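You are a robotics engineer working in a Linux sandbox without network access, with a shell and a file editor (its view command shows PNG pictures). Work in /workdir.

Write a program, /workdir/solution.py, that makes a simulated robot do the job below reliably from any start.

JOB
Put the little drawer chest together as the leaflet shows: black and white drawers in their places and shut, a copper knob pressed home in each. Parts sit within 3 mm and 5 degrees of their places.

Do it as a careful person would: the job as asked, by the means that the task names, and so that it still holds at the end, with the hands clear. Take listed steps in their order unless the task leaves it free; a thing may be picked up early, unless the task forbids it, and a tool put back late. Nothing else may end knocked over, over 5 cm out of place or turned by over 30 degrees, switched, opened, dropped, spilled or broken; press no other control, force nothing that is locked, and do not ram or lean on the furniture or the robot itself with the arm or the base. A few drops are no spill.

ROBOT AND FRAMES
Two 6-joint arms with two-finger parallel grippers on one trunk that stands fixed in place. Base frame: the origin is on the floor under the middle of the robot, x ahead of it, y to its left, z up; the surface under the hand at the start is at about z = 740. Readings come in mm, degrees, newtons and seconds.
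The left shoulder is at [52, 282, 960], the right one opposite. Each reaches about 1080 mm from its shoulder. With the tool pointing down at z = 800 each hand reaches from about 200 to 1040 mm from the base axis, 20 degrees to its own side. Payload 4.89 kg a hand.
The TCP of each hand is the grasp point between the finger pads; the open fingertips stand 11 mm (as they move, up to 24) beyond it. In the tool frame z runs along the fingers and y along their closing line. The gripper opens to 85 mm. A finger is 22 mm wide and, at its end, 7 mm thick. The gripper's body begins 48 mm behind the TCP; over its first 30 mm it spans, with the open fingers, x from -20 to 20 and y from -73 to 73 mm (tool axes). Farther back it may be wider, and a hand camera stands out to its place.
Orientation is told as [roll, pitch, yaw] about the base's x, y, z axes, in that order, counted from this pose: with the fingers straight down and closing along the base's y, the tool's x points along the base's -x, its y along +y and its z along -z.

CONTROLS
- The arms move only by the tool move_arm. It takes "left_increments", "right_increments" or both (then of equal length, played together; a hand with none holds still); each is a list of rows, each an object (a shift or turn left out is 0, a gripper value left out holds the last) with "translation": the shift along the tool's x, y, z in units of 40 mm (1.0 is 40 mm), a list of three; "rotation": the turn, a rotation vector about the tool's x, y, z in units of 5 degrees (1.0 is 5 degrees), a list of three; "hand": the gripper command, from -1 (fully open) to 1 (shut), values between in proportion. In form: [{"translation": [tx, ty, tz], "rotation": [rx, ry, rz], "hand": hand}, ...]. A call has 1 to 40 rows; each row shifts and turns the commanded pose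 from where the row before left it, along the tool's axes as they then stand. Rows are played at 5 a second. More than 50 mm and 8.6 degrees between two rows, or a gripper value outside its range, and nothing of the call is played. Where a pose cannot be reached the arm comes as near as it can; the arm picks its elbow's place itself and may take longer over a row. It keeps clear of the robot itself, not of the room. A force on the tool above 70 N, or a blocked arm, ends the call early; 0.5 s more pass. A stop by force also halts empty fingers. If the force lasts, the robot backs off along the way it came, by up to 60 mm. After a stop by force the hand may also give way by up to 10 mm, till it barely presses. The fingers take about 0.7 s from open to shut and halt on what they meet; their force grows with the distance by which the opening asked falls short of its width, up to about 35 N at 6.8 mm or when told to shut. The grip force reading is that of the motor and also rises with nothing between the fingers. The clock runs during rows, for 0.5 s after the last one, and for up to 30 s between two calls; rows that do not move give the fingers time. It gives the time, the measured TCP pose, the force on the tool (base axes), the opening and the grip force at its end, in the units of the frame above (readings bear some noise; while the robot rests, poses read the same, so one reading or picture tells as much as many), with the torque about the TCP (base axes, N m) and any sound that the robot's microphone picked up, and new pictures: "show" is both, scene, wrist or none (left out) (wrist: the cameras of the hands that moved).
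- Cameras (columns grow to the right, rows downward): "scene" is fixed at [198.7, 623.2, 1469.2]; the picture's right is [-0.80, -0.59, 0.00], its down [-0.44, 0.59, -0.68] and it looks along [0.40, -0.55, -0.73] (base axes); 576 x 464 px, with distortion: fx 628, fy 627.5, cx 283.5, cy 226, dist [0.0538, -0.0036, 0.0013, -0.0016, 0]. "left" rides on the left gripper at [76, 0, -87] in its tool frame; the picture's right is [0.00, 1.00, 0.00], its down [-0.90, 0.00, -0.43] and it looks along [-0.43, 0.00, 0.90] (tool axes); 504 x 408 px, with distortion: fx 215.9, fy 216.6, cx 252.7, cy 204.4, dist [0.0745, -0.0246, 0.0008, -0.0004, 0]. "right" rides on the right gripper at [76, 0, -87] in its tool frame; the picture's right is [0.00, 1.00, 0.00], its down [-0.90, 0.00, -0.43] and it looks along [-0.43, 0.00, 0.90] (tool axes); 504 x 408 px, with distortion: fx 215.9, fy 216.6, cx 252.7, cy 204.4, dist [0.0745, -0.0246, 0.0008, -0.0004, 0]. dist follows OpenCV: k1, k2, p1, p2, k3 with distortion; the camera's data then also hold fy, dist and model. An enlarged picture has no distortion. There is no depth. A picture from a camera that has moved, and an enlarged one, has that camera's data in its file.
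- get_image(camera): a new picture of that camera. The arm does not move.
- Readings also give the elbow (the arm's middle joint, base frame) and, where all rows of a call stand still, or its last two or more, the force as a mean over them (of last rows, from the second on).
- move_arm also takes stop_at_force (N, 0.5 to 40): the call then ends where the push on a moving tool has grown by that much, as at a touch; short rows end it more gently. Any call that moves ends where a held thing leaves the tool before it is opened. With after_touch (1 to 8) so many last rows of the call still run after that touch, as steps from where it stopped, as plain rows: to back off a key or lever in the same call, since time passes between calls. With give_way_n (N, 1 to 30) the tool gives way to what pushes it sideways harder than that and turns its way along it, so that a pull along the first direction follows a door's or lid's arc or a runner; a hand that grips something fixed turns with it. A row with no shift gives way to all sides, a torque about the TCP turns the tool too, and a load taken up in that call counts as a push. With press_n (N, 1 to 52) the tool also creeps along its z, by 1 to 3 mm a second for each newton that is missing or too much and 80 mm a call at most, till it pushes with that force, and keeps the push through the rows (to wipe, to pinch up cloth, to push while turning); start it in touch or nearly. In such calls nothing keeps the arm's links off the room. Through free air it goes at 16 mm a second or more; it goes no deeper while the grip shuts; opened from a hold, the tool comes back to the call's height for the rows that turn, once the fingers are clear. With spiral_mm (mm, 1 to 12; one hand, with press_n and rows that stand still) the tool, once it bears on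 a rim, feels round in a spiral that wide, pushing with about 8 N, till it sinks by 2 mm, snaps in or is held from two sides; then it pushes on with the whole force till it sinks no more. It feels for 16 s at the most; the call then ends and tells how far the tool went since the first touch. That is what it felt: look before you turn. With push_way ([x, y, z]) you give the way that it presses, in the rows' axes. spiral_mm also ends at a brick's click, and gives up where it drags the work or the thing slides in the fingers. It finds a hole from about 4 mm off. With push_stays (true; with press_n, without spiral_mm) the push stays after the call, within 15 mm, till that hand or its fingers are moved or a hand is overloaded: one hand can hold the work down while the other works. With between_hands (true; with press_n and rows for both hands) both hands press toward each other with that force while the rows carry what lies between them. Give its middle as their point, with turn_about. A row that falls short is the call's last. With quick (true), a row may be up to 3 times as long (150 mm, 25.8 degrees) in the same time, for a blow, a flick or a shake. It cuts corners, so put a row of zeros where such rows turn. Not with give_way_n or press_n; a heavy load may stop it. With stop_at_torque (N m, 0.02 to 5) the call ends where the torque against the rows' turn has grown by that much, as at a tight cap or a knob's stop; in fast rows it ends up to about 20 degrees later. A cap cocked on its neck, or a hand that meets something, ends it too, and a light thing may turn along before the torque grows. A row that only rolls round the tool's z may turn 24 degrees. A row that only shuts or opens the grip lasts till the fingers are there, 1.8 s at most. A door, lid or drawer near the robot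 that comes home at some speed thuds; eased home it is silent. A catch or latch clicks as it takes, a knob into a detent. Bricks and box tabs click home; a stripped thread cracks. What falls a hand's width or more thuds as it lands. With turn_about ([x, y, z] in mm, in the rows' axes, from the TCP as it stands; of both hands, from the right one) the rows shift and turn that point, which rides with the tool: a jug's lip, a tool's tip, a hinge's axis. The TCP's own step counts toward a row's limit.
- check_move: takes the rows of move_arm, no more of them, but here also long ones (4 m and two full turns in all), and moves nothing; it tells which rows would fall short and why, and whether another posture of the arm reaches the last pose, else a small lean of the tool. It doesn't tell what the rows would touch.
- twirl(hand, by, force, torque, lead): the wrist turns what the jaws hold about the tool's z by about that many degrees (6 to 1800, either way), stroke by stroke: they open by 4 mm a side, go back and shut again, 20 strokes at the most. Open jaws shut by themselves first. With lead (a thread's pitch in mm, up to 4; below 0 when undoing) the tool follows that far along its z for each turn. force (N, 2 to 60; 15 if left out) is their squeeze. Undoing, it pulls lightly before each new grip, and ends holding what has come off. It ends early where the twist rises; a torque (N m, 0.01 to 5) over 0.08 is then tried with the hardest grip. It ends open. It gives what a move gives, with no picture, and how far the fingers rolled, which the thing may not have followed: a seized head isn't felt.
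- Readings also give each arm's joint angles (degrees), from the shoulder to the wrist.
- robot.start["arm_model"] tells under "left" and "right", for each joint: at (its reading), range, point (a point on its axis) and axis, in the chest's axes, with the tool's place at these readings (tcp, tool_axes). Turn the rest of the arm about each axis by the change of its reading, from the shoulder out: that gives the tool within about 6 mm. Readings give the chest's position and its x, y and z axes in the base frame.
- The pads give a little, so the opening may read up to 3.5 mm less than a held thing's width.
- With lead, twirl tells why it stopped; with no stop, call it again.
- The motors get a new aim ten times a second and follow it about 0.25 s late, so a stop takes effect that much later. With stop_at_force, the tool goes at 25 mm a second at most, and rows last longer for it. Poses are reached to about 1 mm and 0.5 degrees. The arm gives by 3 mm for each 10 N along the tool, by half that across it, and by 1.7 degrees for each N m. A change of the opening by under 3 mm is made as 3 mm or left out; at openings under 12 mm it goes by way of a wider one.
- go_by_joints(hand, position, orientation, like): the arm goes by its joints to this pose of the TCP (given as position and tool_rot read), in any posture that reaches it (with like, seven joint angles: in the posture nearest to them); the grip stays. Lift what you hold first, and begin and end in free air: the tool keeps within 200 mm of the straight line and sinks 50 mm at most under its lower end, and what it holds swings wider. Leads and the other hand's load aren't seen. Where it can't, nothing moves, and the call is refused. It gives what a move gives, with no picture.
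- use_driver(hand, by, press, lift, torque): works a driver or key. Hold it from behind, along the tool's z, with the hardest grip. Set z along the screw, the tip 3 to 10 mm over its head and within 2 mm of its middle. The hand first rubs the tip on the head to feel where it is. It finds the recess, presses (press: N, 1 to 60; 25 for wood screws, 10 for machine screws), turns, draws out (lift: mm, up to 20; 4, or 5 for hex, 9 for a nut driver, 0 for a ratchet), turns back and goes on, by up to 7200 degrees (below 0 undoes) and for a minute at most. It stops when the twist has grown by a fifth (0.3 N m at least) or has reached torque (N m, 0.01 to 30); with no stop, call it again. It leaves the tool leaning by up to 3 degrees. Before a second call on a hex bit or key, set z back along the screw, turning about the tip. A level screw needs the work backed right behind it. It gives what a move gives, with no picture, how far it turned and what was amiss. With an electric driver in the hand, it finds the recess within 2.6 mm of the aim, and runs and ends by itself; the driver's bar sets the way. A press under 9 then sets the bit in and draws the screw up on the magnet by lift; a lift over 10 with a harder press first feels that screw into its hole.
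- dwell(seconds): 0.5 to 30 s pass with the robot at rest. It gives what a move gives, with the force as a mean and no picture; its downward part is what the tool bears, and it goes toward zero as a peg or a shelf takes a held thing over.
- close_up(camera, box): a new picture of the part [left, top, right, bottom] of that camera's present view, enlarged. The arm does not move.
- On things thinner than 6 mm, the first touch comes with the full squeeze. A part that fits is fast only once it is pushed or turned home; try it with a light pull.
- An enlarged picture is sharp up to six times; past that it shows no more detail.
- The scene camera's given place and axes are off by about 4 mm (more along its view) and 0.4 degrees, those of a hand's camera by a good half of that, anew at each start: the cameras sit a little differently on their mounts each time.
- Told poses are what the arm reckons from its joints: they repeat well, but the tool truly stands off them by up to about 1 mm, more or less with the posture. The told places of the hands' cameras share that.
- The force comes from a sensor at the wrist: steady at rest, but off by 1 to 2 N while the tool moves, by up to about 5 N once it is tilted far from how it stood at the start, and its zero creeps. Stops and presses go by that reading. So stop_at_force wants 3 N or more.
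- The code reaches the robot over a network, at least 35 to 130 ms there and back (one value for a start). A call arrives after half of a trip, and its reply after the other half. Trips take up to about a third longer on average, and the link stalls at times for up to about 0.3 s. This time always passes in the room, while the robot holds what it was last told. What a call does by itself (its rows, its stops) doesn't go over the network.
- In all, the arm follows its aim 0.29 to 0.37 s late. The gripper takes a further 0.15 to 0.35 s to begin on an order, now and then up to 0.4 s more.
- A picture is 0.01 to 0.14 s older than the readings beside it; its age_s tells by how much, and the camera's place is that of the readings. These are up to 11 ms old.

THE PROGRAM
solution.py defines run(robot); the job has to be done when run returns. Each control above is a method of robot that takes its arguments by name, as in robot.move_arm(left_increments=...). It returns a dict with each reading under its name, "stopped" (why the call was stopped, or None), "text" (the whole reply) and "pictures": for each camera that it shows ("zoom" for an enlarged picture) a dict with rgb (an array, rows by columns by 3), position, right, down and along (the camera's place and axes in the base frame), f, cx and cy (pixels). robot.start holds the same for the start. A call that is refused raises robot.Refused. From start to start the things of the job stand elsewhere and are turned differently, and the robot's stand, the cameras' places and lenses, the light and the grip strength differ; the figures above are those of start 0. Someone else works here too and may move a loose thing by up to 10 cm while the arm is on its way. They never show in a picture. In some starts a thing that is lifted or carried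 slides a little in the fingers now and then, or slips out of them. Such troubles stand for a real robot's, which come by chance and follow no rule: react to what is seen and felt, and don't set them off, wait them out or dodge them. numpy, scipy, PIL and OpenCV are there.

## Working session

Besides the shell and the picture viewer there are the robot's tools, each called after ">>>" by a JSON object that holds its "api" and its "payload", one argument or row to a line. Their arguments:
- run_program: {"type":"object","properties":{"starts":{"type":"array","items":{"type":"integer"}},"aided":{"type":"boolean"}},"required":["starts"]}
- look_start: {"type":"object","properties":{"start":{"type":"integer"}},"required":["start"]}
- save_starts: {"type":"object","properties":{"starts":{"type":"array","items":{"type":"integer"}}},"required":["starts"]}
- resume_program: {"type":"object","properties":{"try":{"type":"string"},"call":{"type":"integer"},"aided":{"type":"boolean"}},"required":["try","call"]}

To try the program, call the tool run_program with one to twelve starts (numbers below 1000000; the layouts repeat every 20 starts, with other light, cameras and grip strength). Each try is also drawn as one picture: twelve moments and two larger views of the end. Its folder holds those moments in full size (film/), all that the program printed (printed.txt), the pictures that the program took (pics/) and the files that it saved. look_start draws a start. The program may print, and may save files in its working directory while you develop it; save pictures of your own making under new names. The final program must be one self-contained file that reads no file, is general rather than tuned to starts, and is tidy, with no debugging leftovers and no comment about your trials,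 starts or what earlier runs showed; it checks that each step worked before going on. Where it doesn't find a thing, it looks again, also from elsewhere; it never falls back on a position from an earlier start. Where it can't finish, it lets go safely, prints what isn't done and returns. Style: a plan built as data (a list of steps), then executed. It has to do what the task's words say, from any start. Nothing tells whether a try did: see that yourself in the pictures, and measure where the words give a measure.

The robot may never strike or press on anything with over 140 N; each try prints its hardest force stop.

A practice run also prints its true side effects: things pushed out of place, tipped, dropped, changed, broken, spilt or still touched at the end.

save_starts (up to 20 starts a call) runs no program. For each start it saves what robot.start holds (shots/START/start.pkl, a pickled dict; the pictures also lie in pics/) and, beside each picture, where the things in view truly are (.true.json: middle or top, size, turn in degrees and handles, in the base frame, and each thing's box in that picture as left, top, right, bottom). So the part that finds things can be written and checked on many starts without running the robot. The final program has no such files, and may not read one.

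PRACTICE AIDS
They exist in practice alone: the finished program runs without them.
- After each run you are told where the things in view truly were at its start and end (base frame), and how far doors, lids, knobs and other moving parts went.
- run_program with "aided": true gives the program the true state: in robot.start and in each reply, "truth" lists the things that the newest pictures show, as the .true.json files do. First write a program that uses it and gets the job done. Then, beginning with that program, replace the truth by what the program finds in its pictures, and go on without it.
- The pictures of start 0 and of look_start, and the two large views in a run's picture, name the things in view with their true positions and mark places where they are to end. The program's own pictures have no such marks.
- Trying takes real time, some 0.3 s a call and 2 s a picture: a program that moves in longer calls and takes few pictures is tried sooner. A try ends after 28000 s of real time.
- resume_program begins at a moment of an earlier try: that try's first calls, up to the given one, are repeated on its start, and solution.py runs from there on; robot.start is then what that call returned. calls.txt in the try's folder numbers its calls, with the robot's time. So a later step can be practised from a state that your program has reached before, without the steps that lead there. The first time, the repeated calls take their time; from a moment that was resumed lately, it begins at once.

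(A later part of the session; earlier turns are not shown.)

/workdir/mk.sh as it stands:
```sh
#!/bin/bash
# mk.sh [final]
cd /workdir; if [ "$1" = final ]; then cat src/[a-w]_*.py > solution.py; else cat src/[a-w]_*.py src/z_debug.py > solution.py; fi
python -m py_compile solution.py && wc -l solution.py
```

View /workdir/v/m.png

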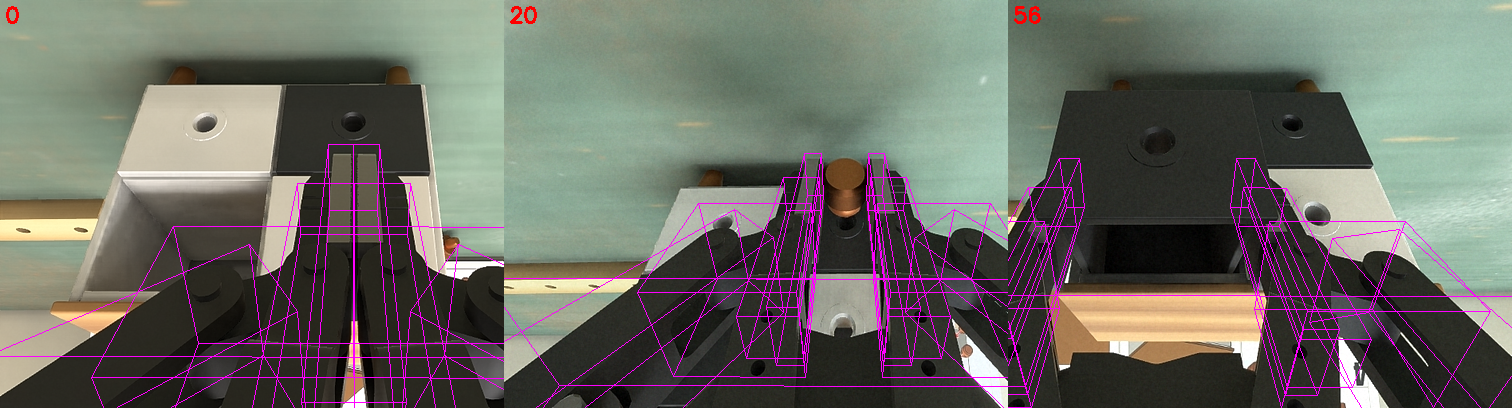

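```bash
cd /workdir && ./mk.sh && wc -l src/*.py && cat src/a_base.py src/b_arm.py src/c_shapes.py
```

```text
1545 solution.py
   60 src/a_base.py
   64 src/b_arm.py
  153 src/c_shapes.py
  126 src/d_vision.py
   83 src/e_spot.py
   78 src/f_scene.py
  236 src/g_arms.py
  143 src/h_job.py
  131 src/i_carry.py
  115 src/j_chest.py
  216 src/k_fit.py
   79 src/l_plan.py
   40 src/x_collect.py
   61 src/z_debug.py
 1585 total
"""Puts the little drawer chest together: four drawers into the frame, then a knob into each.

Lengths are in mm, angles in degrees, forces in newtons. Places are 4 x 4 frames in the robot's base
frame. A hand's frame has its origin at the TCP, z toward the wrist and x away from its camera. The
frames of the chest and the drawers lie under their middles with x from front to back; a knob's frame
lies at its middle with x toward the peg.
"""
import heapq
import itertools
from collections.abc import Callable
from contextlib import suppress
from dataclasses import dataclass

import cv2
import numpy as np
from numpy.linalg import inv, norm
from scipy.spatial.transform import Rotation

TABLE = 740.0
SIDES = {"left": 1, "right": -1}
OTHER = {"left": "right", "right": "left"}
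HAND_TO_TOOL = np.diag([-1.0, 1.0, -1.0])


class Trouble(Exception):
    """A step did not go as it should."""


# ---------------------------------------------------------------- frames

def frame(x=0.0, y=0.0, z=0.0, roll=0.0, pitch=0.0, yaw=0.0):
    place = np.eye(4)
    place[:3, :3] = Rotation.from_euler("xyz", [roll, pitch, yaw], degrees=True).as_matrix()
    place[:3, 3] = x, y, z
    return place


def figures(place):
    """The six figures that frame() takes."""
    return np.r_[place[:3, 3], Rotation.from_matrix(place[:3, :3]).as_euler("xyz", degrees=True)]


def apply(place, points):
    return np.asarray(points, float) @ place[:3, :3].T + place[:3, 3]


def wrap(angle):
    return (angle + 180.0) % 360.0 - 180.0


def apart(a, b):
    """The distance and the angle between two frames."""
    turn = Rotation.from_matrix(a[:3, :3].T @ b[:3, :3])
    return norm(a[:3, 3] - b[:3, 3]), np.degrees(turn.magnitude())


def raised(place, by):
    return frame(z=by) @ place


# ---------------------------------------------------------------- the shape of the arms

def fingertip(gap):
    """How far the fingertips stand beyond the TCP at this opening."""
    return np.sqrt(57.15 ** 2 - (gap / 2 - 4.9) ** 2) - 32.2


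def hand_spheres(gap):
    """Rows of x, y, z and radius that cover the gripper and its camera."""
    tip, y = -fingertip(gap), gap / 2
    elbow = np.array([y + 25, tip + 50])
    root = np.array([55 + gap / 12, 64 + gap / 3.6])
    half = [(x, y + 3.5, tip + z, 3.5) for x in (-7.5, 0, 7.5) for z in (3.5, 9, 15, 21, 27, 34)]
    half += [(x, y + 9, tip + z, 5) for x in (-4, 4) for z in (20, 28, 36)]
    half += [(x, y + 8, tip + 45, 8) for x in (-7, 7)]
    half += [(x, *(elbow + share * (root - elbow)), 8) for x in (-7, 7) for share in (0, 0.33, 0.67, 1)]
    half += [(x, y / 2 + 10, tip / 2 + 62, 12) for x in (-8, 8)] + [(0, 25, 90, 24)]
    whole = [(0, 0, 115, 43), (0, 0, 155, 43), (0, 0, 195, 45), (-84, 0, 102, 25), (-55, 0, 125, 22)]
    return np.array(half + [(x, -y, z, r) for x, y, z, r in half] + whole)


def heading(side, place):
    """The direction of the arm's plane, in degrees, with the hand at this place."""
    x, y, _ = apply(place, [0, 0, 242]) - [60, 420 * SIDES[side], 0]
    return np.degrees(np.arctan2(y, x) + SIDES[side] * np.arcsin(134 / max(np.hypot(x, y), 134)))


def arm_spheres(side, place):
    """Spheres that cover the links with the hand at this place, or None if it is out of reach."""
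    up, back = np.array([0.0, 0.0, 1.0]), place[:3, 2]
    ahead, across = frame(yaw=heading(side, place))[:3, :2].T
    inward = -SIDES[side] * across
    base, wrist = np.array([60, 420 * SIDES[side], 960]), apply(place, [0, 0, 242])
    link = np.cross(across, back)
    link /= norm(link)
    fore = wrist - 100 * link - 134 * inward
    span = norm(fore - base)
    if not 230 < span < 800 or link @ place[:3, 0] < np.cos(np.radians(168)) or abs(across @ back) > 0.9:
        return None
    rise = np.arctan2((fore - base) @ up, (fore - base) @ ahead)
    rise += np.arccos((425 ** 2 + span ** 2 - 392 ** 2) / (2 * 425 * span))
    elbow = base + 425 * (np.cos(rise) * ahead + np.sin(rise) * up)
    links = [(wrist - 20 * back, wrist + 25 * back, 48, 2), (wrist - 50 * link, wrist - 120 * link, 48, 3),
             (fore + 80 * inward, fore - 10 * inward, 48, 3), (fore, elbow, 50, 8),
             (elbow + 138 * inward, base + 138 * inward, 65, 6)]
    return np.array([(*point, radius) for a, b, radius, count in links for point in np.linspace(a, b, count)])


def placed(place, spheres):
    return np.c_[apply(place, spheres[:, :3]), spheres[:, 3]]


def tween(side, places, step, turn):
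    """Frames along straight legs through these places; the hand never turns past the end of its wrist."""
    marks = [figures(place) for place in places]
    for mark, place in zip(marks, places):
        mark[5] = heading(side, place) + wrap(mark[5] - heading(side, place))
    legs = []
    for a, b in zip(marks, marks[1:]):
        count = int(max(norm(b[:3] - a[:3]) / step, norm(b[3:] - a[3:]) / turn)) + 1
        legs += [frame(*mark) for mark in np.linspace(a, b, count + 1)]
    return legs


# ---------------------------------------------------------------- the shapes of the things

def box(x0, x1, y0, y1, z0, z1):
    """A box as the frame at its middle and its half sizes."""
    return frame((x0 + x1) / 2, (y0 + y1) / 2, (z0 + z1) / 2), np.abs([x1 - x0, y1 - y0, z1 - z0]) / 2


def box_lines(solid):
    corners = apply(solid[0], solid[1] * list(itertools.product((-1, 1), repeat=3)))
    return [(corners[i], corners[i + bit]) for i in range(8) for bit in (1, 2, 4) if not i & bit]


def loop(*corners):
    return list(zip(corners, corners[1:] + corners[:1]))


def mirrored(lines):
    return lines + [np.multiply(line, [1, -1, 1]) for line in lines]


def dotted(lines, spacing):
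    """Rows of a point and the line's direction, all along these lines."""
    rows = []
    for a, b in np.array(lines, float):
        count = max(2, round(norm(b - a) / spacing))
        rows += [(*(a + (b - a) * (i + 1) / (count + 1)), *(b - a) / norm(b - a)) for i in range(count)]
    return np.array(rows)


def ring(x, z, radius, count):
    """The same for a circle about a line along x."""
    turns = np.linspace(0, 2 * np.pi, count, endpoint=False)
    return np.array([(x, radius * c, z + radius * s, 0, -s, c) for c, s in zip(np.cos(turns), np.sin(turns))])


CHEST_FRONT, CHEST_BACK, CHEST_TOP = -47.7, 48.2, 115.5
CHEST_RADIUS = 84.0
DRAWER_FRONT, HOLE_HEIGHT = -47.0, 20.0
KNOB_END, KNOB_TIP = -15.5, 15.5
KNOB_PROFILE = np.array([(KNOB_END, 8), (-13.5, 10), (-2.2, 10), (0.7, 6), (4, 8), (5.5, 8),
                         (5.51, 3.95), (12, 3.95), (KNOB_TIP, 2.7)])
KNOB_HEAD = [(x, y, 0) for x in range(-13, -2, 2) for y in range(-7, 8, 2)]
KNOB_HOME = frame(DRAWER_FRONT - 5.5, 0, HOLE_HEIGHT)
GRIP_WIDTH = {"drawer": 56.4, "knob": 20.0}
RESTING_HEIGHT = {"chest": 0.0, "drawer": 0.0, "knob": 10.0, "block": 0.0}

SOLIDS = {
    "chest": [box(-50.4, 50.4, -66.7, 66.7, 111.5, CHEST_TOP), box(CHEST_FRONT, CHEST_BACK, -63.7, 63.7, 16, 111.5)],
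    "drawer": [box(DRAWER_FRONT, -43.2, -29.9, 29.9, 0, 44), box(-43.2, 42, -28.2, 28.2, 0, 40),
               box(42, 47, -26.2, 26.2, 2, 38)],
    "knob": [box(KNOB_END, 5.5, -10, 10, -10, 10), box(5.5, KNOB_TIP, -4, 4, -4, 4)],
    "block": [box(-90, 90, -20, 20, 0, 16)],
}
SOLIDS["chest"] += [box(x - 7, x + 7, y - 7, y + 7, 0, 16) for x in (-38, 38) for y in (-52, 52)]

CUBBY_LINES = mirrored([line for low, high in ((19.5, 62), (65.5, 108)) for line in loop(
    (CHEST_FRONT, 1.8, low), (CHEST_FRONT, 60.2, low), (CHEST_FRONT, 60.2, high), (CHEST_FRONT, 1.8, high))])
EDGES = {
    "chest": dotted(box_lines(SOLIDS["chest"][0]) + box_lines(SOLIDS["chest"][1]) + CUBBY_LINES, 4),
    "drawer": np.r_[
        dotted(box_lines(SOLIDS["drawer"][0]) + box_lines(SOLIDS["drawer"][2])[-2:]
               + mirrored([((-43.2, 28.2, 0), (42, 28.2, 0)), ((-43.2, 28.2, 40), (42, 28.2, 40)),
                           ((42, 28.2, 0), (42, 28.2, 40)), ((47, 26.2, 2), (47, 26.2, 38)),
                           ((-43.2, 25.2, 40), (41.8, 25.2, 40)), ((41.8, 0, 40), (41.8, 25.2, 40))]), 3.5),
        ring(DRAWER_FRONT, HOLE_HEIGHT, 5.1, 20)],
    "block": dotted(box_lines(SOLIDS["block"][0]), 5),
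}


def knob_edges(eye):
    """The rims and the outline of a knob that can be seen from this eye, in the knob's frame."""
    lines = []
    for (x0, r0), (x1, r1) in zip(KNOB_PROFILE, KNOB_PROFILE[1:]):
        graze = (r0 + (r1 - r0) / (x1 - x0) * (eye[0] - x0)) / np.hypot(*eye[1:])
        if abs(graze) < 1:
            for turn in np.arctan2(eye[2], eye[1]) + np.array([-1, 1]) * np.arccos(graze):
                lines.append([(x, r * np.cos(turn), r * np.sin(turn)) for x, r in ((x0, r0), (x1, r1))])
    rims = [ring(x, 0, r, int(4 * r)) for x, r in KNOB_PROFILE[[0, 1, 2, 5, 8]]]
    edges = np.vstack(rims + ([dotted(lines, 0.8)] if lines else []))
    toward = (eye - edges[:, :3]) / norm(eye - edges[:, :3], axis=1, keepdims=True)
    trail = edges[:, None, :3] + np.arange(0.7, 32, 0.7)[:, None] * toward[:, None]
    inside = norm(trail[..., 1:], axis=2) < np.interp(trail[..., 0], *KNOB_PROFILE.T, left=0, right=0) - 0.08
    return edges[~inside.any(axis=1)]


def finger_edges(gap):
    tip, y = -fingertip(gap), gap / 2
    root = tip + 37.5
    return dotted(mirrored([
        ((-11, y + 1.4, tip + 5), (-11, y + 1.4, root)), ((-11, y + 6.5, tip + 5), (-11, y + 6.5, root)),
        ((11, y, tip + 5), (11, y, root)), ((-11, y + 1.4, root), (-11, y + 6.5, root)),
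        ((-6, y, tip), (6, y, tip)), ((-11, y, tip + 3.7), (-11, y + 6.5, tip + 3.7))]), 0.8)


def hand_solids(gap):
    tip, y = -fingertip(gap), gap / 2
    fingers = [box(-width, width, s * y, s * (y + thick), tip + low, 45)
               for s in (-1, 1) for width, thick, low in ((11, 7, 0), (8, 14, 14), (16, 34, 40))]
    knuckles = [(frame(0, s * (y / 2 + 40 + gap / 24), tip / 2 + 57 + gap / 7.2, roll=s * (gap * 0.8 - 55)), np.array([15, 9, 32]))
                for s in (-1, 1)]
    return fingers + knuckles + [box(-20, 20, -75, 75, 45, 80)]


def moved(place, solids):
    return [(place @ middle, half) for middle, half in solids]


def hidden(points, eye, solids):
    """Which points lie behind one of these boxes."""
    behind = np.zeros(len(points), bool)
    for middle, half in solids:
        start = apply(inv(middle), points)
        way = apply(inv(middle), eye) - start + 1e-9
        enter, leave = np.sort([(0.35 - half - start) / way, (half - 0.35 - start) / way], axis=0)
        behind |= (leave.min(axis=1) > np.maximum(enter.max(axis=1), 0)) & (enter.max(axis=1) < 1)
    return behind


def clearance(spheres, solids):
    """The least distance between these spheres and these boxes."""
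    least = np.inf
    for middle, half in solids:
        beyond = np.abs((spheres[:, :3] - middle[:3, 3]) @ middle[:3, :3]) - half
        distance = norm(np.maximum(beyond, 0), axis=1) + np.minimum(beyond.max(axis=1), 0)
        least = min(least, (distance - spheres[:, 3]).min())
    return least


@dataclass(eq=False)
class Thing:
    kind: str
    place: np.ndarray
    colour: str = ""

    @property
    def solids(self):
        return moved(self.place, SOLIDS[self.kind])

    @property
    def points(self):
        """Spheres of no size all through it, in its own frame."""
        points = [apply(middle, list(itertools.product(*[np.linspace(-h, h, int(h / 7) + 2) for h in half])))
                  for middle, half in SOLIDS[self.kind]]
        return np.pad(np.vstack(points), ((0, 0), (0, 1)))

    def edges(self, place, eye):
        """Its edges that it does not hide itself, were it at this place."""
        eye = apply(inv(place), eye)
        if self.kind == "knob":
            return knob_edges(eye)
        return EDGES[self.kind][~hidden(EDGES[self.kind][:, :3], eye, SOLIDS[self.kind])]
```

```bash
cd /workdir && cat src/d_vision.py src/e_spot.py
```

```text
# ---------------------------------------------------------------- pictures

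def edge_field(rgb, blur):
    """For each pixel a complex number: its size tells how clear an edge is, its angle is twice the normal's."""
    smooth = cv2.GaussianBlur(np.sqrt(rgb + 8), (0, 0), blur)
    slope = cv2.Sobel(smooth, -1, 1, 0) + 1j * cv2.Sobel(smooth, -1, 0, 1)
    power = (np.abs(slope) ** 2).sum(axis=2)
    return (slope ** 2).sum(axis=2) / (power + 4 * np.median(power[power > 1e-6]) + 0.5)


def sample(image, pixels):
    pixels = np.atleast_2d(pixels[..., 0]), np.atleast_2d(pixels[..., 1])
    return cv2.remap(image, *np.float32(pixels), cv2.INTER_LINEAR, borderMode=cv2.BORDER_REPLICATE)


def camera_frame(picture):
    return np.vstack([np.column_stack([picture[key] for key in ("right", "down", "along", "position")]), (0, 0, 0, 1)])


class View:
    """An enlarged picture, which has no distortion, and the camera that took it."""

    def __init__(self, picture, correction, solids):
        self.rgb = picture["rgb"].astype(np.float32)
        self.size = np.array(self.rgb.shape[1::-1])
        self.axes = camera_frame(picture)[:3, :3]
        self.eye = picture["position"] + correction
        self.focal, self.centre = picture["f"], np.array([picture["cx"], picture["cy"]])
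        self.solids = solids
        self.field = edge_field(self.rgb, 0.9)

    def project(self, points):
        seen = (np.asarray(points, float) - self.eye) @ self.axes
        return self.centre + self.focal * seen[..., :2] / np.maximum(seen[..., 2:], 1)

    def shows(self, points, border=3):
        pixels = self.project(points)
        return ((pixels > border) & (pixels < self.size - border)).all(axis=-1)

    def at_height(self, pixel, z):
        way = self.axes @ np.r_[(pixel - self.centre) / self.focal, 1]
        return self.eye + way * (z - self.eye[2]) / way[2]

    def colour(self, points):
        return np.median(sample(self.rgb, self.project(points))[0], axis=0)

    def trace(self, edges, place):
        """Where these edges fall, their normals, and how the six figures of a small move shift them."""
        pixels = self.project(apply(place, edges[:, :3]))
        along = (self.project(apply(place, edges[:, :3] + 0.1 * edges[:, 3:])) - pixels) @ [1, 1j]
        shifts = [self.project(apply(place @ frame(*nudge), edges[:, :3])) - pixels for nudge in 0.1 * np.eye(6)]
        return pixels, 1j * along / (np.abs(along) + 1e-9), 10 * np.stack(shifts, axis=2)

    def match(self, pixels, normals, blur):
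        """How well the picture's edges agree with these, from -1 to 1, for each set of pixels."""
        field = cv2.GaussianBlur(np.dstack([self.field.real, self.field.imag]).astype(np.float32), (0, 0), blur)
        return ((sample(field, pixels) @ [1, 1j]) * np.conj(normals ** 2)).real.mean(axis=1)

    def offsets(self, pixels, normals, reach):
        """How far along each normal the nearest clear edge lies, and where there is one."""
        steps = np.arange(-reach - 1, reach + 1.1, 0.5)
        smooth = cv2.GaussianBlur(np.sqrt(self.rgb + 8), (0, 0), 0.7)
        lines = [(pixels @ [1, 1j])[:, None] + (steps + aside) * normals[:, None] for aside in (-1.5j, 0, 1.5j)]
        profile = sum(sample(smooth, np.dstack([line.real, line.imag])) for line in lines) / 3
        slope = norm(profile[:, 2:] - profile[:, :-2], axis=2)
        before, here, after, steps = slope[:, :-2], slope[:, 1:-1], slope[:, 2:], steps[2:-2]
        merit = ((here > before) & (here >= after) & (here > 0.2)) * np.sqrt(here) * np.exp(-(steps / reach) ** 2)
        exact = steps + 0.25 * (before - after) / np.minimum(before - 2 * here + after, -1e-6)
        return exact[np.arange(len(pixels)), merit.argmax(axis=1)], merit.max(axis=1) > 0

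    def search(self, edges, place, span, radius):
        """The best place on a grid that shifts the edges by up to this many pixels."""
        pixels, normals, shifts = self.trace(edges[::1 + len(edges) // 150], place)
        pitch = radius / 3 / np.abs(shifts).max(axis=1).mean(axis=0)
        counts = np.minimum(np.round(span / pitch), 3) * (span > 1)
        grid = pitch * np.array(list(itertools.product(*[np.arange(-count, count + 1) for count in counts])))
        trials = pixels + np.einsum("npk,gk->gnp", shifts, grid)
        return place @ frame(*grid[self.match(trials, normals, max(radius / 6, 1)).argmax()])

    def refine(self, edges, place, guess, span):
        """Least squares on the distances to the picture's edges, with a pull toward the guess."""
        stiffness = np.diag(1 / (span + 1e-4) ** 2)
        for reach in (4, 3, 2, 2):
            pixels, normals, shifts = self.trace(edges, place)
            offsets, found = self.offsets(pixels, normals, reach)
            effect = shifts[:, 0] * normals.real[:, None] + shifts[:, 1] * normals.imag[:, None]
            step, astray = np.zeros(6), figures(inv(guess) @ place)
            for _ in range(6):
                weighted = effect.T * found / (1 + (3 * (offsets - effect @ step) / reach) ** 2) / 4
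                step = np.linalg.solve(weighted @ effect + stiffness, weighted @ offsets - stiffness @ astray)
            place = place @ frame(*step)
        return place

    def fit(self, edges_at, guess, span, solids=()):
        """Moves a shape from the guess till its edges lie on the picture's; gives its place and the match.

        span tells how far each of the six figures may be off. Near and far searches are both tried.
        """
        def in_sight(place):
            edges = edges_at(place, self.eye)
            points = apply(place, edges[:, :3])
            sight = edges[:, :3] - apply(inv(place), self.eye)
            end_on = np.abs((sight * edges[:, 3:]).sum(axis=1)) > 0.965 * norm(sight, axis=1)
            return edges[self.shows(points) & ~end_on & ~hidden(points, self.eye, solids)]

        def attempt(radii):
            place = guess
            for radius in radii:
                place = self.search(expected, place, span, radius)
            edges = in_sight(place)
            if len(edges) < 20:
                return guess, 0.0
            place = self.refine(edges, place, guess, span)
            lengthwise = np.abs(edges[:, 3]) > 0.7
            groups = [group for group in (edges[lengthwise], edges[~lengthwise]) if len(group) >= 10]
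            matches = [self.match(*self.trace(group, place)[:2], 0.5)[0] for group in (edges, *groups)]
            return place, min(matches[0], min(matches) + 0.15) - 0.04 * norm(figures(inv(guess) @ place)[:3] / span[:3])

        span, expected = np.array(span, float), in_sight(guess)
        if len(expected) < 20:
            return guess, 0.0
        widest = (np.abs(self.trace(expected, guess)[2]).max(axis=1).mean(axis=0) * span).max()
        radii = np.geomspace(max(widest, 6), 6, 2 + int(np.log(max(widest, 6) / 6)))
        return max((attempt(radii[first:]) for first in range(len(radii))), key=lambda fit: fit[1])


# ---------------------------------------------------------------- spotting things in an overview

CELL, CELLS = 2.0, 400
TOP_FACES = {"chest": (100.8, 133.4, CHEST_TOP), "block": (180, 40, 16), "drawer": (90, 55, 41)}


def from_above(view, height):
    """The view laid flat on a level plane, rows along x and columns along y, and each cell's point."""
    steps = CELL * (np.arange(CELLS) - CELLS / 2)
    points = view.at_height(view.size / 2, TABLE + height) + np.dstack(np.meshgrid(steps, steps, 0, indexing="ij"))
    return sample(view.rgb, view.project(points)), points


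def padded(solids, by):
    return [(middle, half + by) for middle, half in solids]


def uncovered(mask, points, view, solids):
    """The mask without the cells that are out of the view or behind these boxes."""
    mask = mask & view.shows(points)
    mask[mask] = ~hidden(points[mask], view.eye, padded(solids, 4))
    return mask


def spot_faces(view, length, width, height):
    """Frames on the table under level rectangles of this size and height, the clearest first."""
    rgb, points = from_above(view, height)
    field = edge_field(rgb, 0.6) * view.shows(points)
    best, best_yaw = np.zeros((CELLS, CELLS), np.float32), np.zeros((CELLS, CELLS))
    for yaw in range(0, 180, 4):
        turn = cv2.getRotationMatrix2D((CELLS / 2, CELLS / 2), -yaw, 1)
        aligned = cv2.warpAffine(np.float32((field * np.exp(2j * np.radians(yaw))).real), turn, (CELLS, CELLS))
        ends = cv2.dilate(cv2.blur(-aligned, (int(width / CELL), 1)), np.ones((3, 1)))
        sides = cv2.dilate(cv2.blur(aligned, (1, int(length / CELL))), np.ones((1, 3)))
        four = [np.roll(image, s * round(size / CELL / 2), axis)
                for axis, (image, size) in enumerate(((ends, length), (sides, width))) for s in (-1, 1)]
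        score = (np.min(four, axis=0) + np.mean(four, axis=0)) / 2
        score = cv2.warpAffine(score, turn, (CELLS, CELLS), flags=cv2.WARP_INVERSE_MAP | cv2.INTER_LINEAR)
        best_yaw[score > best] = yaw
        best = np.maximum(best, score)
    found = []
    while best.max() > 0.6 and len(found) < 8:
        cell = np.unravel_index(best.argmax(), best.shape)
        found.append(frame(*points[cell][:2], TABLE, yaw=best_yaw[cell]))
        best[norm(points - points[cell], axis=2) < 0.7 * width] = 0
    return found


def redness(rgb):
    return (rgb[..., 0] + 5) / (rgb[..., 2] + 5)


def coppery(rgb):
    return rgb[..., 0] > 1.25 * rgb[..., 1]


def spot_knobs(view, solids):
    """Frames at the small copper-coloured patches."""
    rgb, points = from_above(view, RESTING_HEIGHT["knob"])
    copper = coppery(rgb) & (redness(rgb) > 1.7 * redness(np.median(view.rgb, axis=(0, 1))))
    copper = cv2.morphologyEx(np.uint8(uncovered(copper, points, view, solids)), cv2.MORPH_CLOSE, np.ones((3, 3)))
    count, labels = cv2.connectedComponents(copper)
    patches = [points[labels == label] for label in range(1, count)]
    return [frame(*patch.mean(axis=0)) for patch in patches if 200 < len(patch) * CELL ** 2 < 1400]


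def spot_leaflet_feet(view, solids):
    """The ends of straight edges across the table that are longer than any part, the nearest first."""
    rgb, points = from_above(view, 0)
    edges = uncovered(edge_field(rgb, 0.6).real < -0.75, points, view, solids)
    lines = cv2.HoughLinesP(np.uint8(edges), 1, np.pi / 360, 80, minLineLength=200 / CELL, maxLineGap=3)
    ends = [points[line[0, [1, 3]], line[0, [0, 2]]] for line in ([] if lines is None else lines)]
    across = [pair for pair in ends if np.ptp(pair[:, 0]) < 0.25 * np.ptp(pair[:, 1])]
    return sorted(across, key=lambda pair: pair[:, 0].sum())


def leaflet_solid(foot):
    """A thick slab under the sloping face of a leaflet that stands on this line."""
    a, b = sorted(foot, key=lambda end: end[1])
    yaw = np.degrees(np.arctan2(a[0] - b[0], b[1] - a[1]))
    return moved(frame(*(a + b) / 2, pitch=22, yaw=yaw), [box(-2, 200, *(norm(b - a) / 2 + 8) * np.r_[-1, 1], 0, 300)])[0]
```

```bash
cd /workdir && cat src/f_scene.py src/g_arms.py src/h_job.py
```

```text
# ---------------------------------------------------------------- what is known of the table

SHUT = -4.5


@dataclass(eq=False)
class Slot:
    """A place in the chest and what has been put there."""
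    name: str
    colour: str
    y: float
    z: float
    drawer: Thing = None
    knob: Thing = None
    pressed: bool = False

    def seat(self, chest):
        return chest.place @ frame(SHUT, self.y, self.z)


def leaflet_slots():
    """The drawers' places in the leaflet's order; left and right as seen from the front."""
    return [Slot("bottom left", "black", 31, 19.5), Slot("bottom right", "white", -31, 19.5),
            Slot("top left", "white", 31, 65.5), Slot("top right", "black", -31, 65.5)]


class Scene:
    def __init__(self):
        self.chest = Thing("chest", frame())
        self.slots = leaflet_slots()
        self.loose, self.leaflets = [], []
        self.chest_seen = self.front_known = False

    @property
    def fitted(self):
        return [thing for slot in self.slots for thing in (slot.drawer, slot.knob) if thing]

    @property
    def parts(self):
        return [thing for thing in self.loose if thing.kind != "block"]

    @property
    def things(self):
        return self.loose + ([self.chest] + self.fitted if self.chest_seen else [])

    def solids(self, without=()):
        solids = [solid for thing in self.things if thing not in without for solid in thing.solids]
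        return solids + [leaflet_solid(foot) for foot in self.leaflets]

    def lying(self, kind, colour=""):
        return [thing for thing in self.loose if (thing.kind, thing.colour) == (kind, colour)]

    def missing(self):
        """The kinds of part that are still needed and not all found."""
        needed = [("drawer", slot.colour) for slot in self.slots if not slot.drawer]
        needed += [("knob", "") for slot in self.slots if not slot.knob]
        short = {kind for kind, colour in needed if len(self.lying(kind, colour)) < needed.count((kind, colour))}
        return short if self.chest_seen else short | {"chest"}

    def update(self, thing, place):
        """Notes a thing's new place; what sits in it goes along."""
        riders = self.fitted if thing is self.chest else [s.knob for s in self.slots if s.drawer is thing and s.knob]
        for rider in riders:
            rider.place = place @ inv(thing.place) @ rider.place
        thing.place = place

    def add_leaflet(self, foot, eye):
        """Joins a piece of a leaflet's foot to a known one; lines printed on a known leaflet are left out."""
        for index, known in enumerate(self.leaflets):
            ends = np.array(sorted([*known, *foot], key=lambda end: end[1]))
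            line = np.interp(ends[:, 1], ends[[0, -1], 1], ends[[0, -1], 0])
            if np.ptp(ends[:, 1]) < 450 and np.abs(ends[:, 0] - line).max() < 8:
                self.leaflets[index] = ends[[0, -1]]
                return
        if not hidden(foot.mean(axis=0, keepdims=True), eye, [leaflet_solid(known) for known in self.leaflets])[0]:
            self.leaflets.append(foot)


# ---------------------------------------------------------------- moving and looking

OPEN = 85.0
OPENING = {"drawer": 74.0, "knob": 40.0}
ROWS_A_CALL = 40
LATTICE = 20.0


def row(a, b):
    """The row of move_arm that leads from one hand frame to the next."""
    step = inv(a) @ b
    turn = Rotation.from_matrix(step[:3, :3]).as_rotvec(degrees=True)
    return {"translation": (HAND_TO_TOOL @ step[:3, 3] / 40).tolist(), "rotation": (HAND_TO_TOOL @ turn / 5).tolist()}


def at_level(place, z):
    return raised(place, z - place[2, 3])


def search_lattice(side, start, goal, free):
    """Neighbouring free places from the start to beside the goal, shifted and turned in stages; or None."""
    stages = tween(side, [start, goal], np.inf, 15.0)
    target = np.r_[(goal - start)[:2, 3] / LATTICE, len(stages) - 1]
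    moves = [(x, y, 0) for x in (-1, 0, 1) for y in (-1, 0, 1) if x or y] + [(0, 0, -1), (0, 0, 1)]
    queue, seen = [(0.0, (0, 0, 0), 0.0, [])], {(0, 0, 0)}
    while queue and len(seen) < 6000:
        _, node, cost, trail = heapq.heappop(queue)
        place = stages[node[2]].copy()
        place[:2, 3] = start[:2, 3] + LATTICE * np.array(node[:2])
        if not free(place):
            continue
        if norm(target - node) < 1:
            return [*trail, place]
        for move in moves:
            beside = tuple(np.add(node, move))
            if beside not in seen and 0 <= beside[2] < len(stages):
                seen.add(beside)
                further = cost + norm(move)
                heapq.heappush(queue, (further + 2 * norm(target - beside), beside, further, [*trail, place]))
    return None


def find_way(side, start, goal, free):
    """The corners of a free way between two places at one level, or None."""
    def straight(a, b):
        return all(map(free, tween(side, [a, b], 12, 6.0)))

    trail = [start] if straight(start, goal) else search_lattice(side, start, goal, free)
    if trail is None:
        return None
    way, ahead = [start], [*trail[1:], goal]
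    while ahead:
        skip = next((count for count in range(len(ahead) - 1, 0, -1) if straight(way[-1], ahead[count])), 0)
        way, ahead = [*way, ahead[skip]], ahead[skip + 1:]
    return way


class Link:
    """The robot and its newest readings."""

    def __init__(self, robot):
        self.robot, self.reading = robot, dict(robot.start)

    def call(self, control, **arguments):
        try:
            self.reading = {**self.reading, **getattr(self.robot, control)(**arguments)}
        except self.robot.Refused as refusal:
            raise Trouble(f"{control} was refused: {refusal}") from refusal
        return self.reading


class Arm:
    def __init__(self, side, link, scene):
        self.side, self.link, self.scene = side, link, scene
        self.other = None
        self.rest = frame(380, 600 * SIDES[side], 1100)
        self.held = self.in_hand = None
        self.heard = ""
        self.lens = link.reading["pictures"][side]
        self.camera = inv(self.place) @ camera_frame(self.lens)
        self.correction = None

    def reads(self, name):
        return self.link.reading[f"{self.side}_{name}"]

    @property
    def place(self):
        return frame(*self.reads("position"), *self.reads("tool_rot"))

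    @property
    def gap(self):
        return self.reads("finger_gap")

    @property
    def parked(self):
        return apart(self.place, self.rest)[0] < 20

    @property
    def load_height(self):
        return placed(self.held.place, self.held.points)[:, 2].min() - TABLE

    def room(self, place, gap, solids, other=None, load=None):
        """How far the arm, with a load of spheres in its hand, would stay from these boxes; -inf if out of reach."""
        links = arm_spheres(self.side, place)
        if links is None:
            return -np.inf
        hand = hand_spheres(gap) if load is None else np.r_[hand_spheres(gap), load]
        mine = np.r_[placed(place, hand), links]
        other = self.other.rest if other is None else other
        theirs = np.r_[placed(other, hand_spheres(OPEN)[-5:]), arm_spheres(self.other.side, other)]
        between = norm(mine[:, None, :3] - theirs[:, :3], axis=2) - mine[:, 3:] - theirs[:, 3]
        return min(clearance(mine, solids), between.min() - 15)

    def play(self, rows, **options):
        """Plays rows; tells whether they ran to their end."""
        self.heard = ""
        for start in range(0, len(rows), ROWS_A_CALL):
            reply = self.link.call("move_arm", **{f"{self.side}_increments": rows[start:start + ROWS_A_CALL]}, **options)
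            self.heard += " ".join(line for line in reply["text"].splitlines() if line.startswith("heard"))
            if self.held:
                self.held.place = self.place @ self.in_hand
                if self.gap < GRIP_WIDTH[self.held.kind] - 6:
                    kind, self.held = self.held.kind, None
                    raise Trouble(f"the {kind} slipped out of the {self.side} hand")
            if reply["stopped"]:
                return False
        return True

    def rows(self, places, step, gap=None):
        frames = tween(self.side, [self.place, *places], step, 7.0)
        hand = {} if gap is None else {"hand": 1 - 2 * gap / OPEN}
        return [{**row(a, b), **hand} for a, b in zip(frames, frames[1:])] + [hand] * 2

    def move(self, *places, step=40.0, gap=None):
        """Goes through these places in free air."""
        if not self.play(self.rows(places, step, gap)):
            raise Trouble(f"the {self.side} arm was stopped: {self.link.reading['stopped']}")
        if apart(self.place, places[-1])[0] > 25:
            raise Trouble(f"the {self.side} arm fell short")

    def settle(self, place):
        """Goes exactly to a place nearby."""
        for _ in range(3):
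            distance, angle = apart(self.place, place)
            if distance < 0.45 and angle < 0.45:
                return
            self.move(place, step=10)

    def feel(self, place, force, step=5.0):
        """Goes slowly toward a place; tells whether it got there without meeting this force."""
        return self.play(self.rows([place], step), stop_at_force=force)

    def set_gap(self, gap):
        self.play([{"hand": 1 - 2 * gap / OPEN}])

    def set_down(self):
        """Lowers the held thing till it rests. Opens a little first, so that it comes to rest between the fingers."""
        self.feel(raised(self.place, -self.load_height - 2.5), force=4, step=2)
        kind, self.held = self.held.kind, None
        self.set_gap(GRIP_WIDTH[kind] + 4)
        self.set_gap(OPENING[kind])

    def levels(self, goal):
        """Heights to travel at, the best first: an empty hand keeps high, a load stays close over the table."""
        z = self.place[2, 3]
        if self.held:
            return z - self.load_height + np.array([12, 30, 56, 135, 220])
        return np.unique(np.maximum(max(z, goal[2, 3]), TABLE + np.array([170, 250, 350])))

    def travel(self, goal, gap=None):
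        """Goes up or down, across and to the goal, clear of all that is known and of the other arm."""
        solids = self.scene.solids(without=[self.held])
        load = placed(self.in_hand, self.held.points) if self.held else None
        width, other = max(self.gap, gap or 0), self.other.place
        ends = [(end, self.room(end, width, solids, other, load)) for end in (self.place, goal)]

        def free(place):
            wanted = min(room - 1 + norm(place[:2, 3] - end[:2, 3]) / 5 for end, room in ends)
            return self.room(place, width, solids, other, load) > np.clip(wanted, 1, 9)

        for level in self.levels(goal):
            start, above = at_level(self.place, level), at_level(goal, level)
            if all(map(free, tween(self.side, [above, goal], 12, 6.0))):
                if way := find_way(self.side, start, above, free):
                    if gap is not None and self.place[2, 3] < TABLE + 150:
                        self.move(start)
                    return self.move(*way, goal, step=20 if self.held else 40, gap=gap)
        raise Trouble(f"no free way for the {self.side} arm")

    def hop(self, goal, gap):
        """Goes straight to a goal near by if the way is free, else over the top."""
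        solids = self.scene.solids()
        way = tween(self.side, [self.place, goal], 8, 5.0)
        if any(self.room(place, width, solids, self.other.place) < 4 for place in way for width in (gap, self.gap)):
            return self.travel(goal, gap)
        self.move(goal, step=20, gap=gap)
        self.set_gap(gap)

    def park(self):
        if not self.parked:
            self.travel(self.rest, gap=OPEN)

    def take_turn(self):
        """Sends the other arm out of the way."""
        self.other.park()

    def close_up(self, window):
        picture = self.link.call("close_up", camera=self.side, box=[int(edge) for edge in window])["pictures"]["zoom"]
        now = figures(camera_frame(picture) @ inv(self.camera))
        self.link.reading.update({f"{self.side}_position": now[:3], f"{self.side}_tool_rot": now[3:]})
        if self.held:
            self.held.place = self.place @ self.in_hand
        correction = self.place[:3, :3] @ (np.zeros(3) if self.correction is None else self.correction)
        return View(picture, correction, moved(self.place, hand_solids(self.gap)))

    def look_at(self, thing, around=10.0):
        """A close-up of a thing and this much around it."""
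        corners = [end for solid in padded(thing.solids, around) for line in box_lines(solid) for end in line]
        seen = apply(inv(self.place @ self.camera), corners)
        pixels = self.lens["f"] * seen[:, :2] / np.maximum(seen[:, 2:], 20) + [self.lens["cx"], self.lens["cy"]]
        size = np.array(self.lens["rgb"].shape[1::-1])
        low, high = np.clip([pixels.min(axis=0), pixels.max(axis=0)], 0, size)
        half = size / 2 * max(1 / 6, *(high - low) / size)
        middle = np.clip((low + high) / 2, half, size - half)
        return self.close_up([*middle - half, *middle + half])

    def calibrate(self):
        """Finds how the camera sits on its mount from where the open fingers show."""
        self.correction = None
        edges = finger_edges(self.gap)
        place, match = self.close_up([112, 160, 392, 387]).fit(lambda *_: edges, self.place, (8, 8, 8, 0.3, 0.3, 0.3))
        if match < 0.6:
            raise Trouble(f"the {self.side} camera does not show its fingers well")
        self.correction = -(inv(self.place) @ place)[:3, 3]


# ---------------------------------------------------------------- finding the things

OVERVIEWS = [(side, frame(x, y * SIDES[side], 1120)) for stops in (
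    ((500, 370), (700, 370), (700, 120), (500, 120)), ((600, 250), (780, 200), (600, 20), (400, 150)))
    for side in SIDES for x, y in stops]
WORK_AREA = np.array([(250, -520), (960, 600)])
GOOD_MATCH = {"chest": 0.55, "drawer": 0.55, "knob": 0.42, "block": 0.7}
ON_TABLE = (8, 8, 3, 0, 0, 8)


def resting(kind, place):
    x, y, *_, yaw = figures(place)
    return frame(x, y, TABLE + RESTING_HEIGHT[kind], yaw=yaw)


class Job:
    """The robot, its two arms and what it knows."""

    def __init__(self, robot):
        self.link, self.scene = Link(robot), Scene()
        self.left, self.right = (Arm(side, self.link, self.scene) for side in SIDES)
        self.left.other, self.right.other = self.right, self.left
        self.arms = {"left": self.left, "right": self.right}
        self.surveyed = self.inspected = self.troubled = False

    def nearest_arms(self, place):
        return (self.left, self.right) if place[1, 3] > 40 else (self.right, self.left)

    def best_fit(self, view, thing, guesses, span):
        solids = view.solids + self.scene.solids(without=[thing])
        return max((view.fit(thing.edges, guess, span, solids) for guess in guesses), key=lambda fit: fit[1])

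    def locate(self, arm, thing, span=ON_TABLE, guesses=None, view=None):
        """The exact place of a thing that is about where it is thought to be."""
        view = view or arm.look_at(thing)
        if guesses is None:
            guesses = [resting(thing.kind, thing.place) if span is ON_TABLE else thing.place]
        place, match = self.best_fit(view, thing, guesses, span)
        if match < 0.8 * GOOD_MATCH[thing.kind]:
            raise Trouble(f"the {thing.kind} is not where it was expected")
        return place

    def measure(self, arm, thing, span=ON_TABLE, guesses=None):
        self.scene.update(thing, self.locate(arm, thing, span, guesses))


def park(job):
    for arm in sorted(job.arms.values(), key=lambda arm: -SIDES[arm.side] * arm.place[1, 3]):
        arm.park()


def calibrate(job):
    park(job)
    for arm in job.arms.values():
        if arm.correction is None:
            arm.move(arm.rest @ frame(*np.random.uniform(-30, 30, 2)), gap=OPEN)
            arm.calibrate()


def drawer_colour(view, drawer):
    inside = view.colour(apply(drawer.place, [(x, y, 40) for x in range(-40, 41, 5) for y in range(-24, 25, 6)]))
    return "white" if inside.mean() > 0.8 * np.median(view.rgb) else "black"


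def examine(job, arm, kind, guess):
    """Takes a close look at something that was spotted, and notes it if it is what it seemed."""
    scene, thing = job.scene, Thing(kind, guess)
    view = arm.look_at(thing, around=14)
    turns = range(0, 360, 30) if kind == "knob" else (0, 180)
    span = (10, 10, 1, 0, 0, 18) if kind == "knob" else (9, 9, 2, 0, 0, 7)
    thing.place, match = job.best_fit(view, thing, [guess @ frame(yaw=turn) for turn in turns], span)
    if match < GOOD_MATCH[kind] or clearance(placed(thing.place, thing.points), scene.solids()) < -6:
        return
    if kind == "chest":
        if apart(thing.place, scene.chest.place)[1] > 90:
            thing.place = thing.place @ frame(yaw=180)
        scene.update(scene.chest, thing.place)
        scene.chest_seen, scene.front_known = True, False
    elif kind != "knob" or coppery(view.colour(apply(thing.place, KNOB_HEAD))):
        thing.colour = drawer_colour(view, thing) if kind == "drawer" else ""
        scene.loose.append(thing)


def scan(job, arm):
    """Notes all new things that show from where the hand is."""
    scene, view = job.scene, arm.close_up([84, 0, 420, 272])

    def try_out(kind, guesses, height):
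        for guess in guesses:
            inside = ((WORK_AREA[0] < guess[:2, 3]) & (guess[:2, 3] < WORK_AREA[1])).all()
            wanted = kind in scene.missing() or (kind == "block" and not scene.lying("block"))
            if inside and wanted and not hidden(apply(guess, [(0, 0, height)]), view.eye, padded(scene.solids(), 3))[0]:
                examine(job, arm, kind, guess)

    for foot in spot_leaflet_feet(view, view.solids + [solid for thing in scene.things for solid in thing.solids]):
        scene.add_leaflet(foot, view.eye)
    for kind, face in TOP_FACES.items():
        try_out(kind, spot_faces(view, *face), face[2])
    try_out("knob", spot_knobs(view, view.solids + scene.solids()), 0)


def survey(job):
    """Looks over the whole table afresh, and from more places while something is missing."""
    scene = job.scene
    scene.loose, scene.chest_seen = [], False
    for count, (side, place) in enumerate(OVERVIEWS):
        if count >= len(OVERVIEWS) / 2 and not scene.missing():
            break
        arm = job.arms[side]
        arm.take_turn()
        arm.travel(place, gap=OPEN)
        scan(job, arm)
    if scene.missing():
        raise Trouble("not found: " + ", ".join(sorted(scene.missing())))
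    job.surveyed = True


def face_chest(job, side_on, arms):
    """Brings a hand to where its camera sees that face of the chest; gives the arm."""
    for arm, back in itertools.product(arms, (130, 90, 50)):
        place = job.scene.chest.place @ frame(yaw=side_on) @ frame(-back, 0, 190, pitch=-back / 6)
        if arm.room(place, OPEN, job.scene.solids()) > 10:
            arm.take_turn()
            arm.travel(place, gap=OPEN)
            return arm
    raise Trouble("no hand can get a view of the chest")


def find_front(job):
    """Looks at the long face of the chest that is nearer to the robot: it has the openings or it has not."""
    scene, chest = job.scene, job.scene.chest
    turn = 0 if chest.place[0, 0] > 0 else 180
    arm = face_chest(job, turn, job.nearest_arms(chest.place))
    if not scene.fitted:
        view, facing = arm.look_at(chest), chest.place @ frame(yaw=turn)
        back, _ = job.best_fit(view, chest, [resting("chest", facing) @ frame(yaw=180)], ON_TABLE)
        facing, openings = back @ frame(yaw=180), dotted(CUBBY_LINES, 3)
        openings = openings[~hidden(apply(facing, openings[:, :3]), view.eye, view.solids + scene.solids([chest]))]
        chest.place = facing if view.match(*view.trace(openings, facing)[:2], 1.5)[0] > 0.2 else back
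    job.measure(arm, chest)
    scene.front_known = True
```

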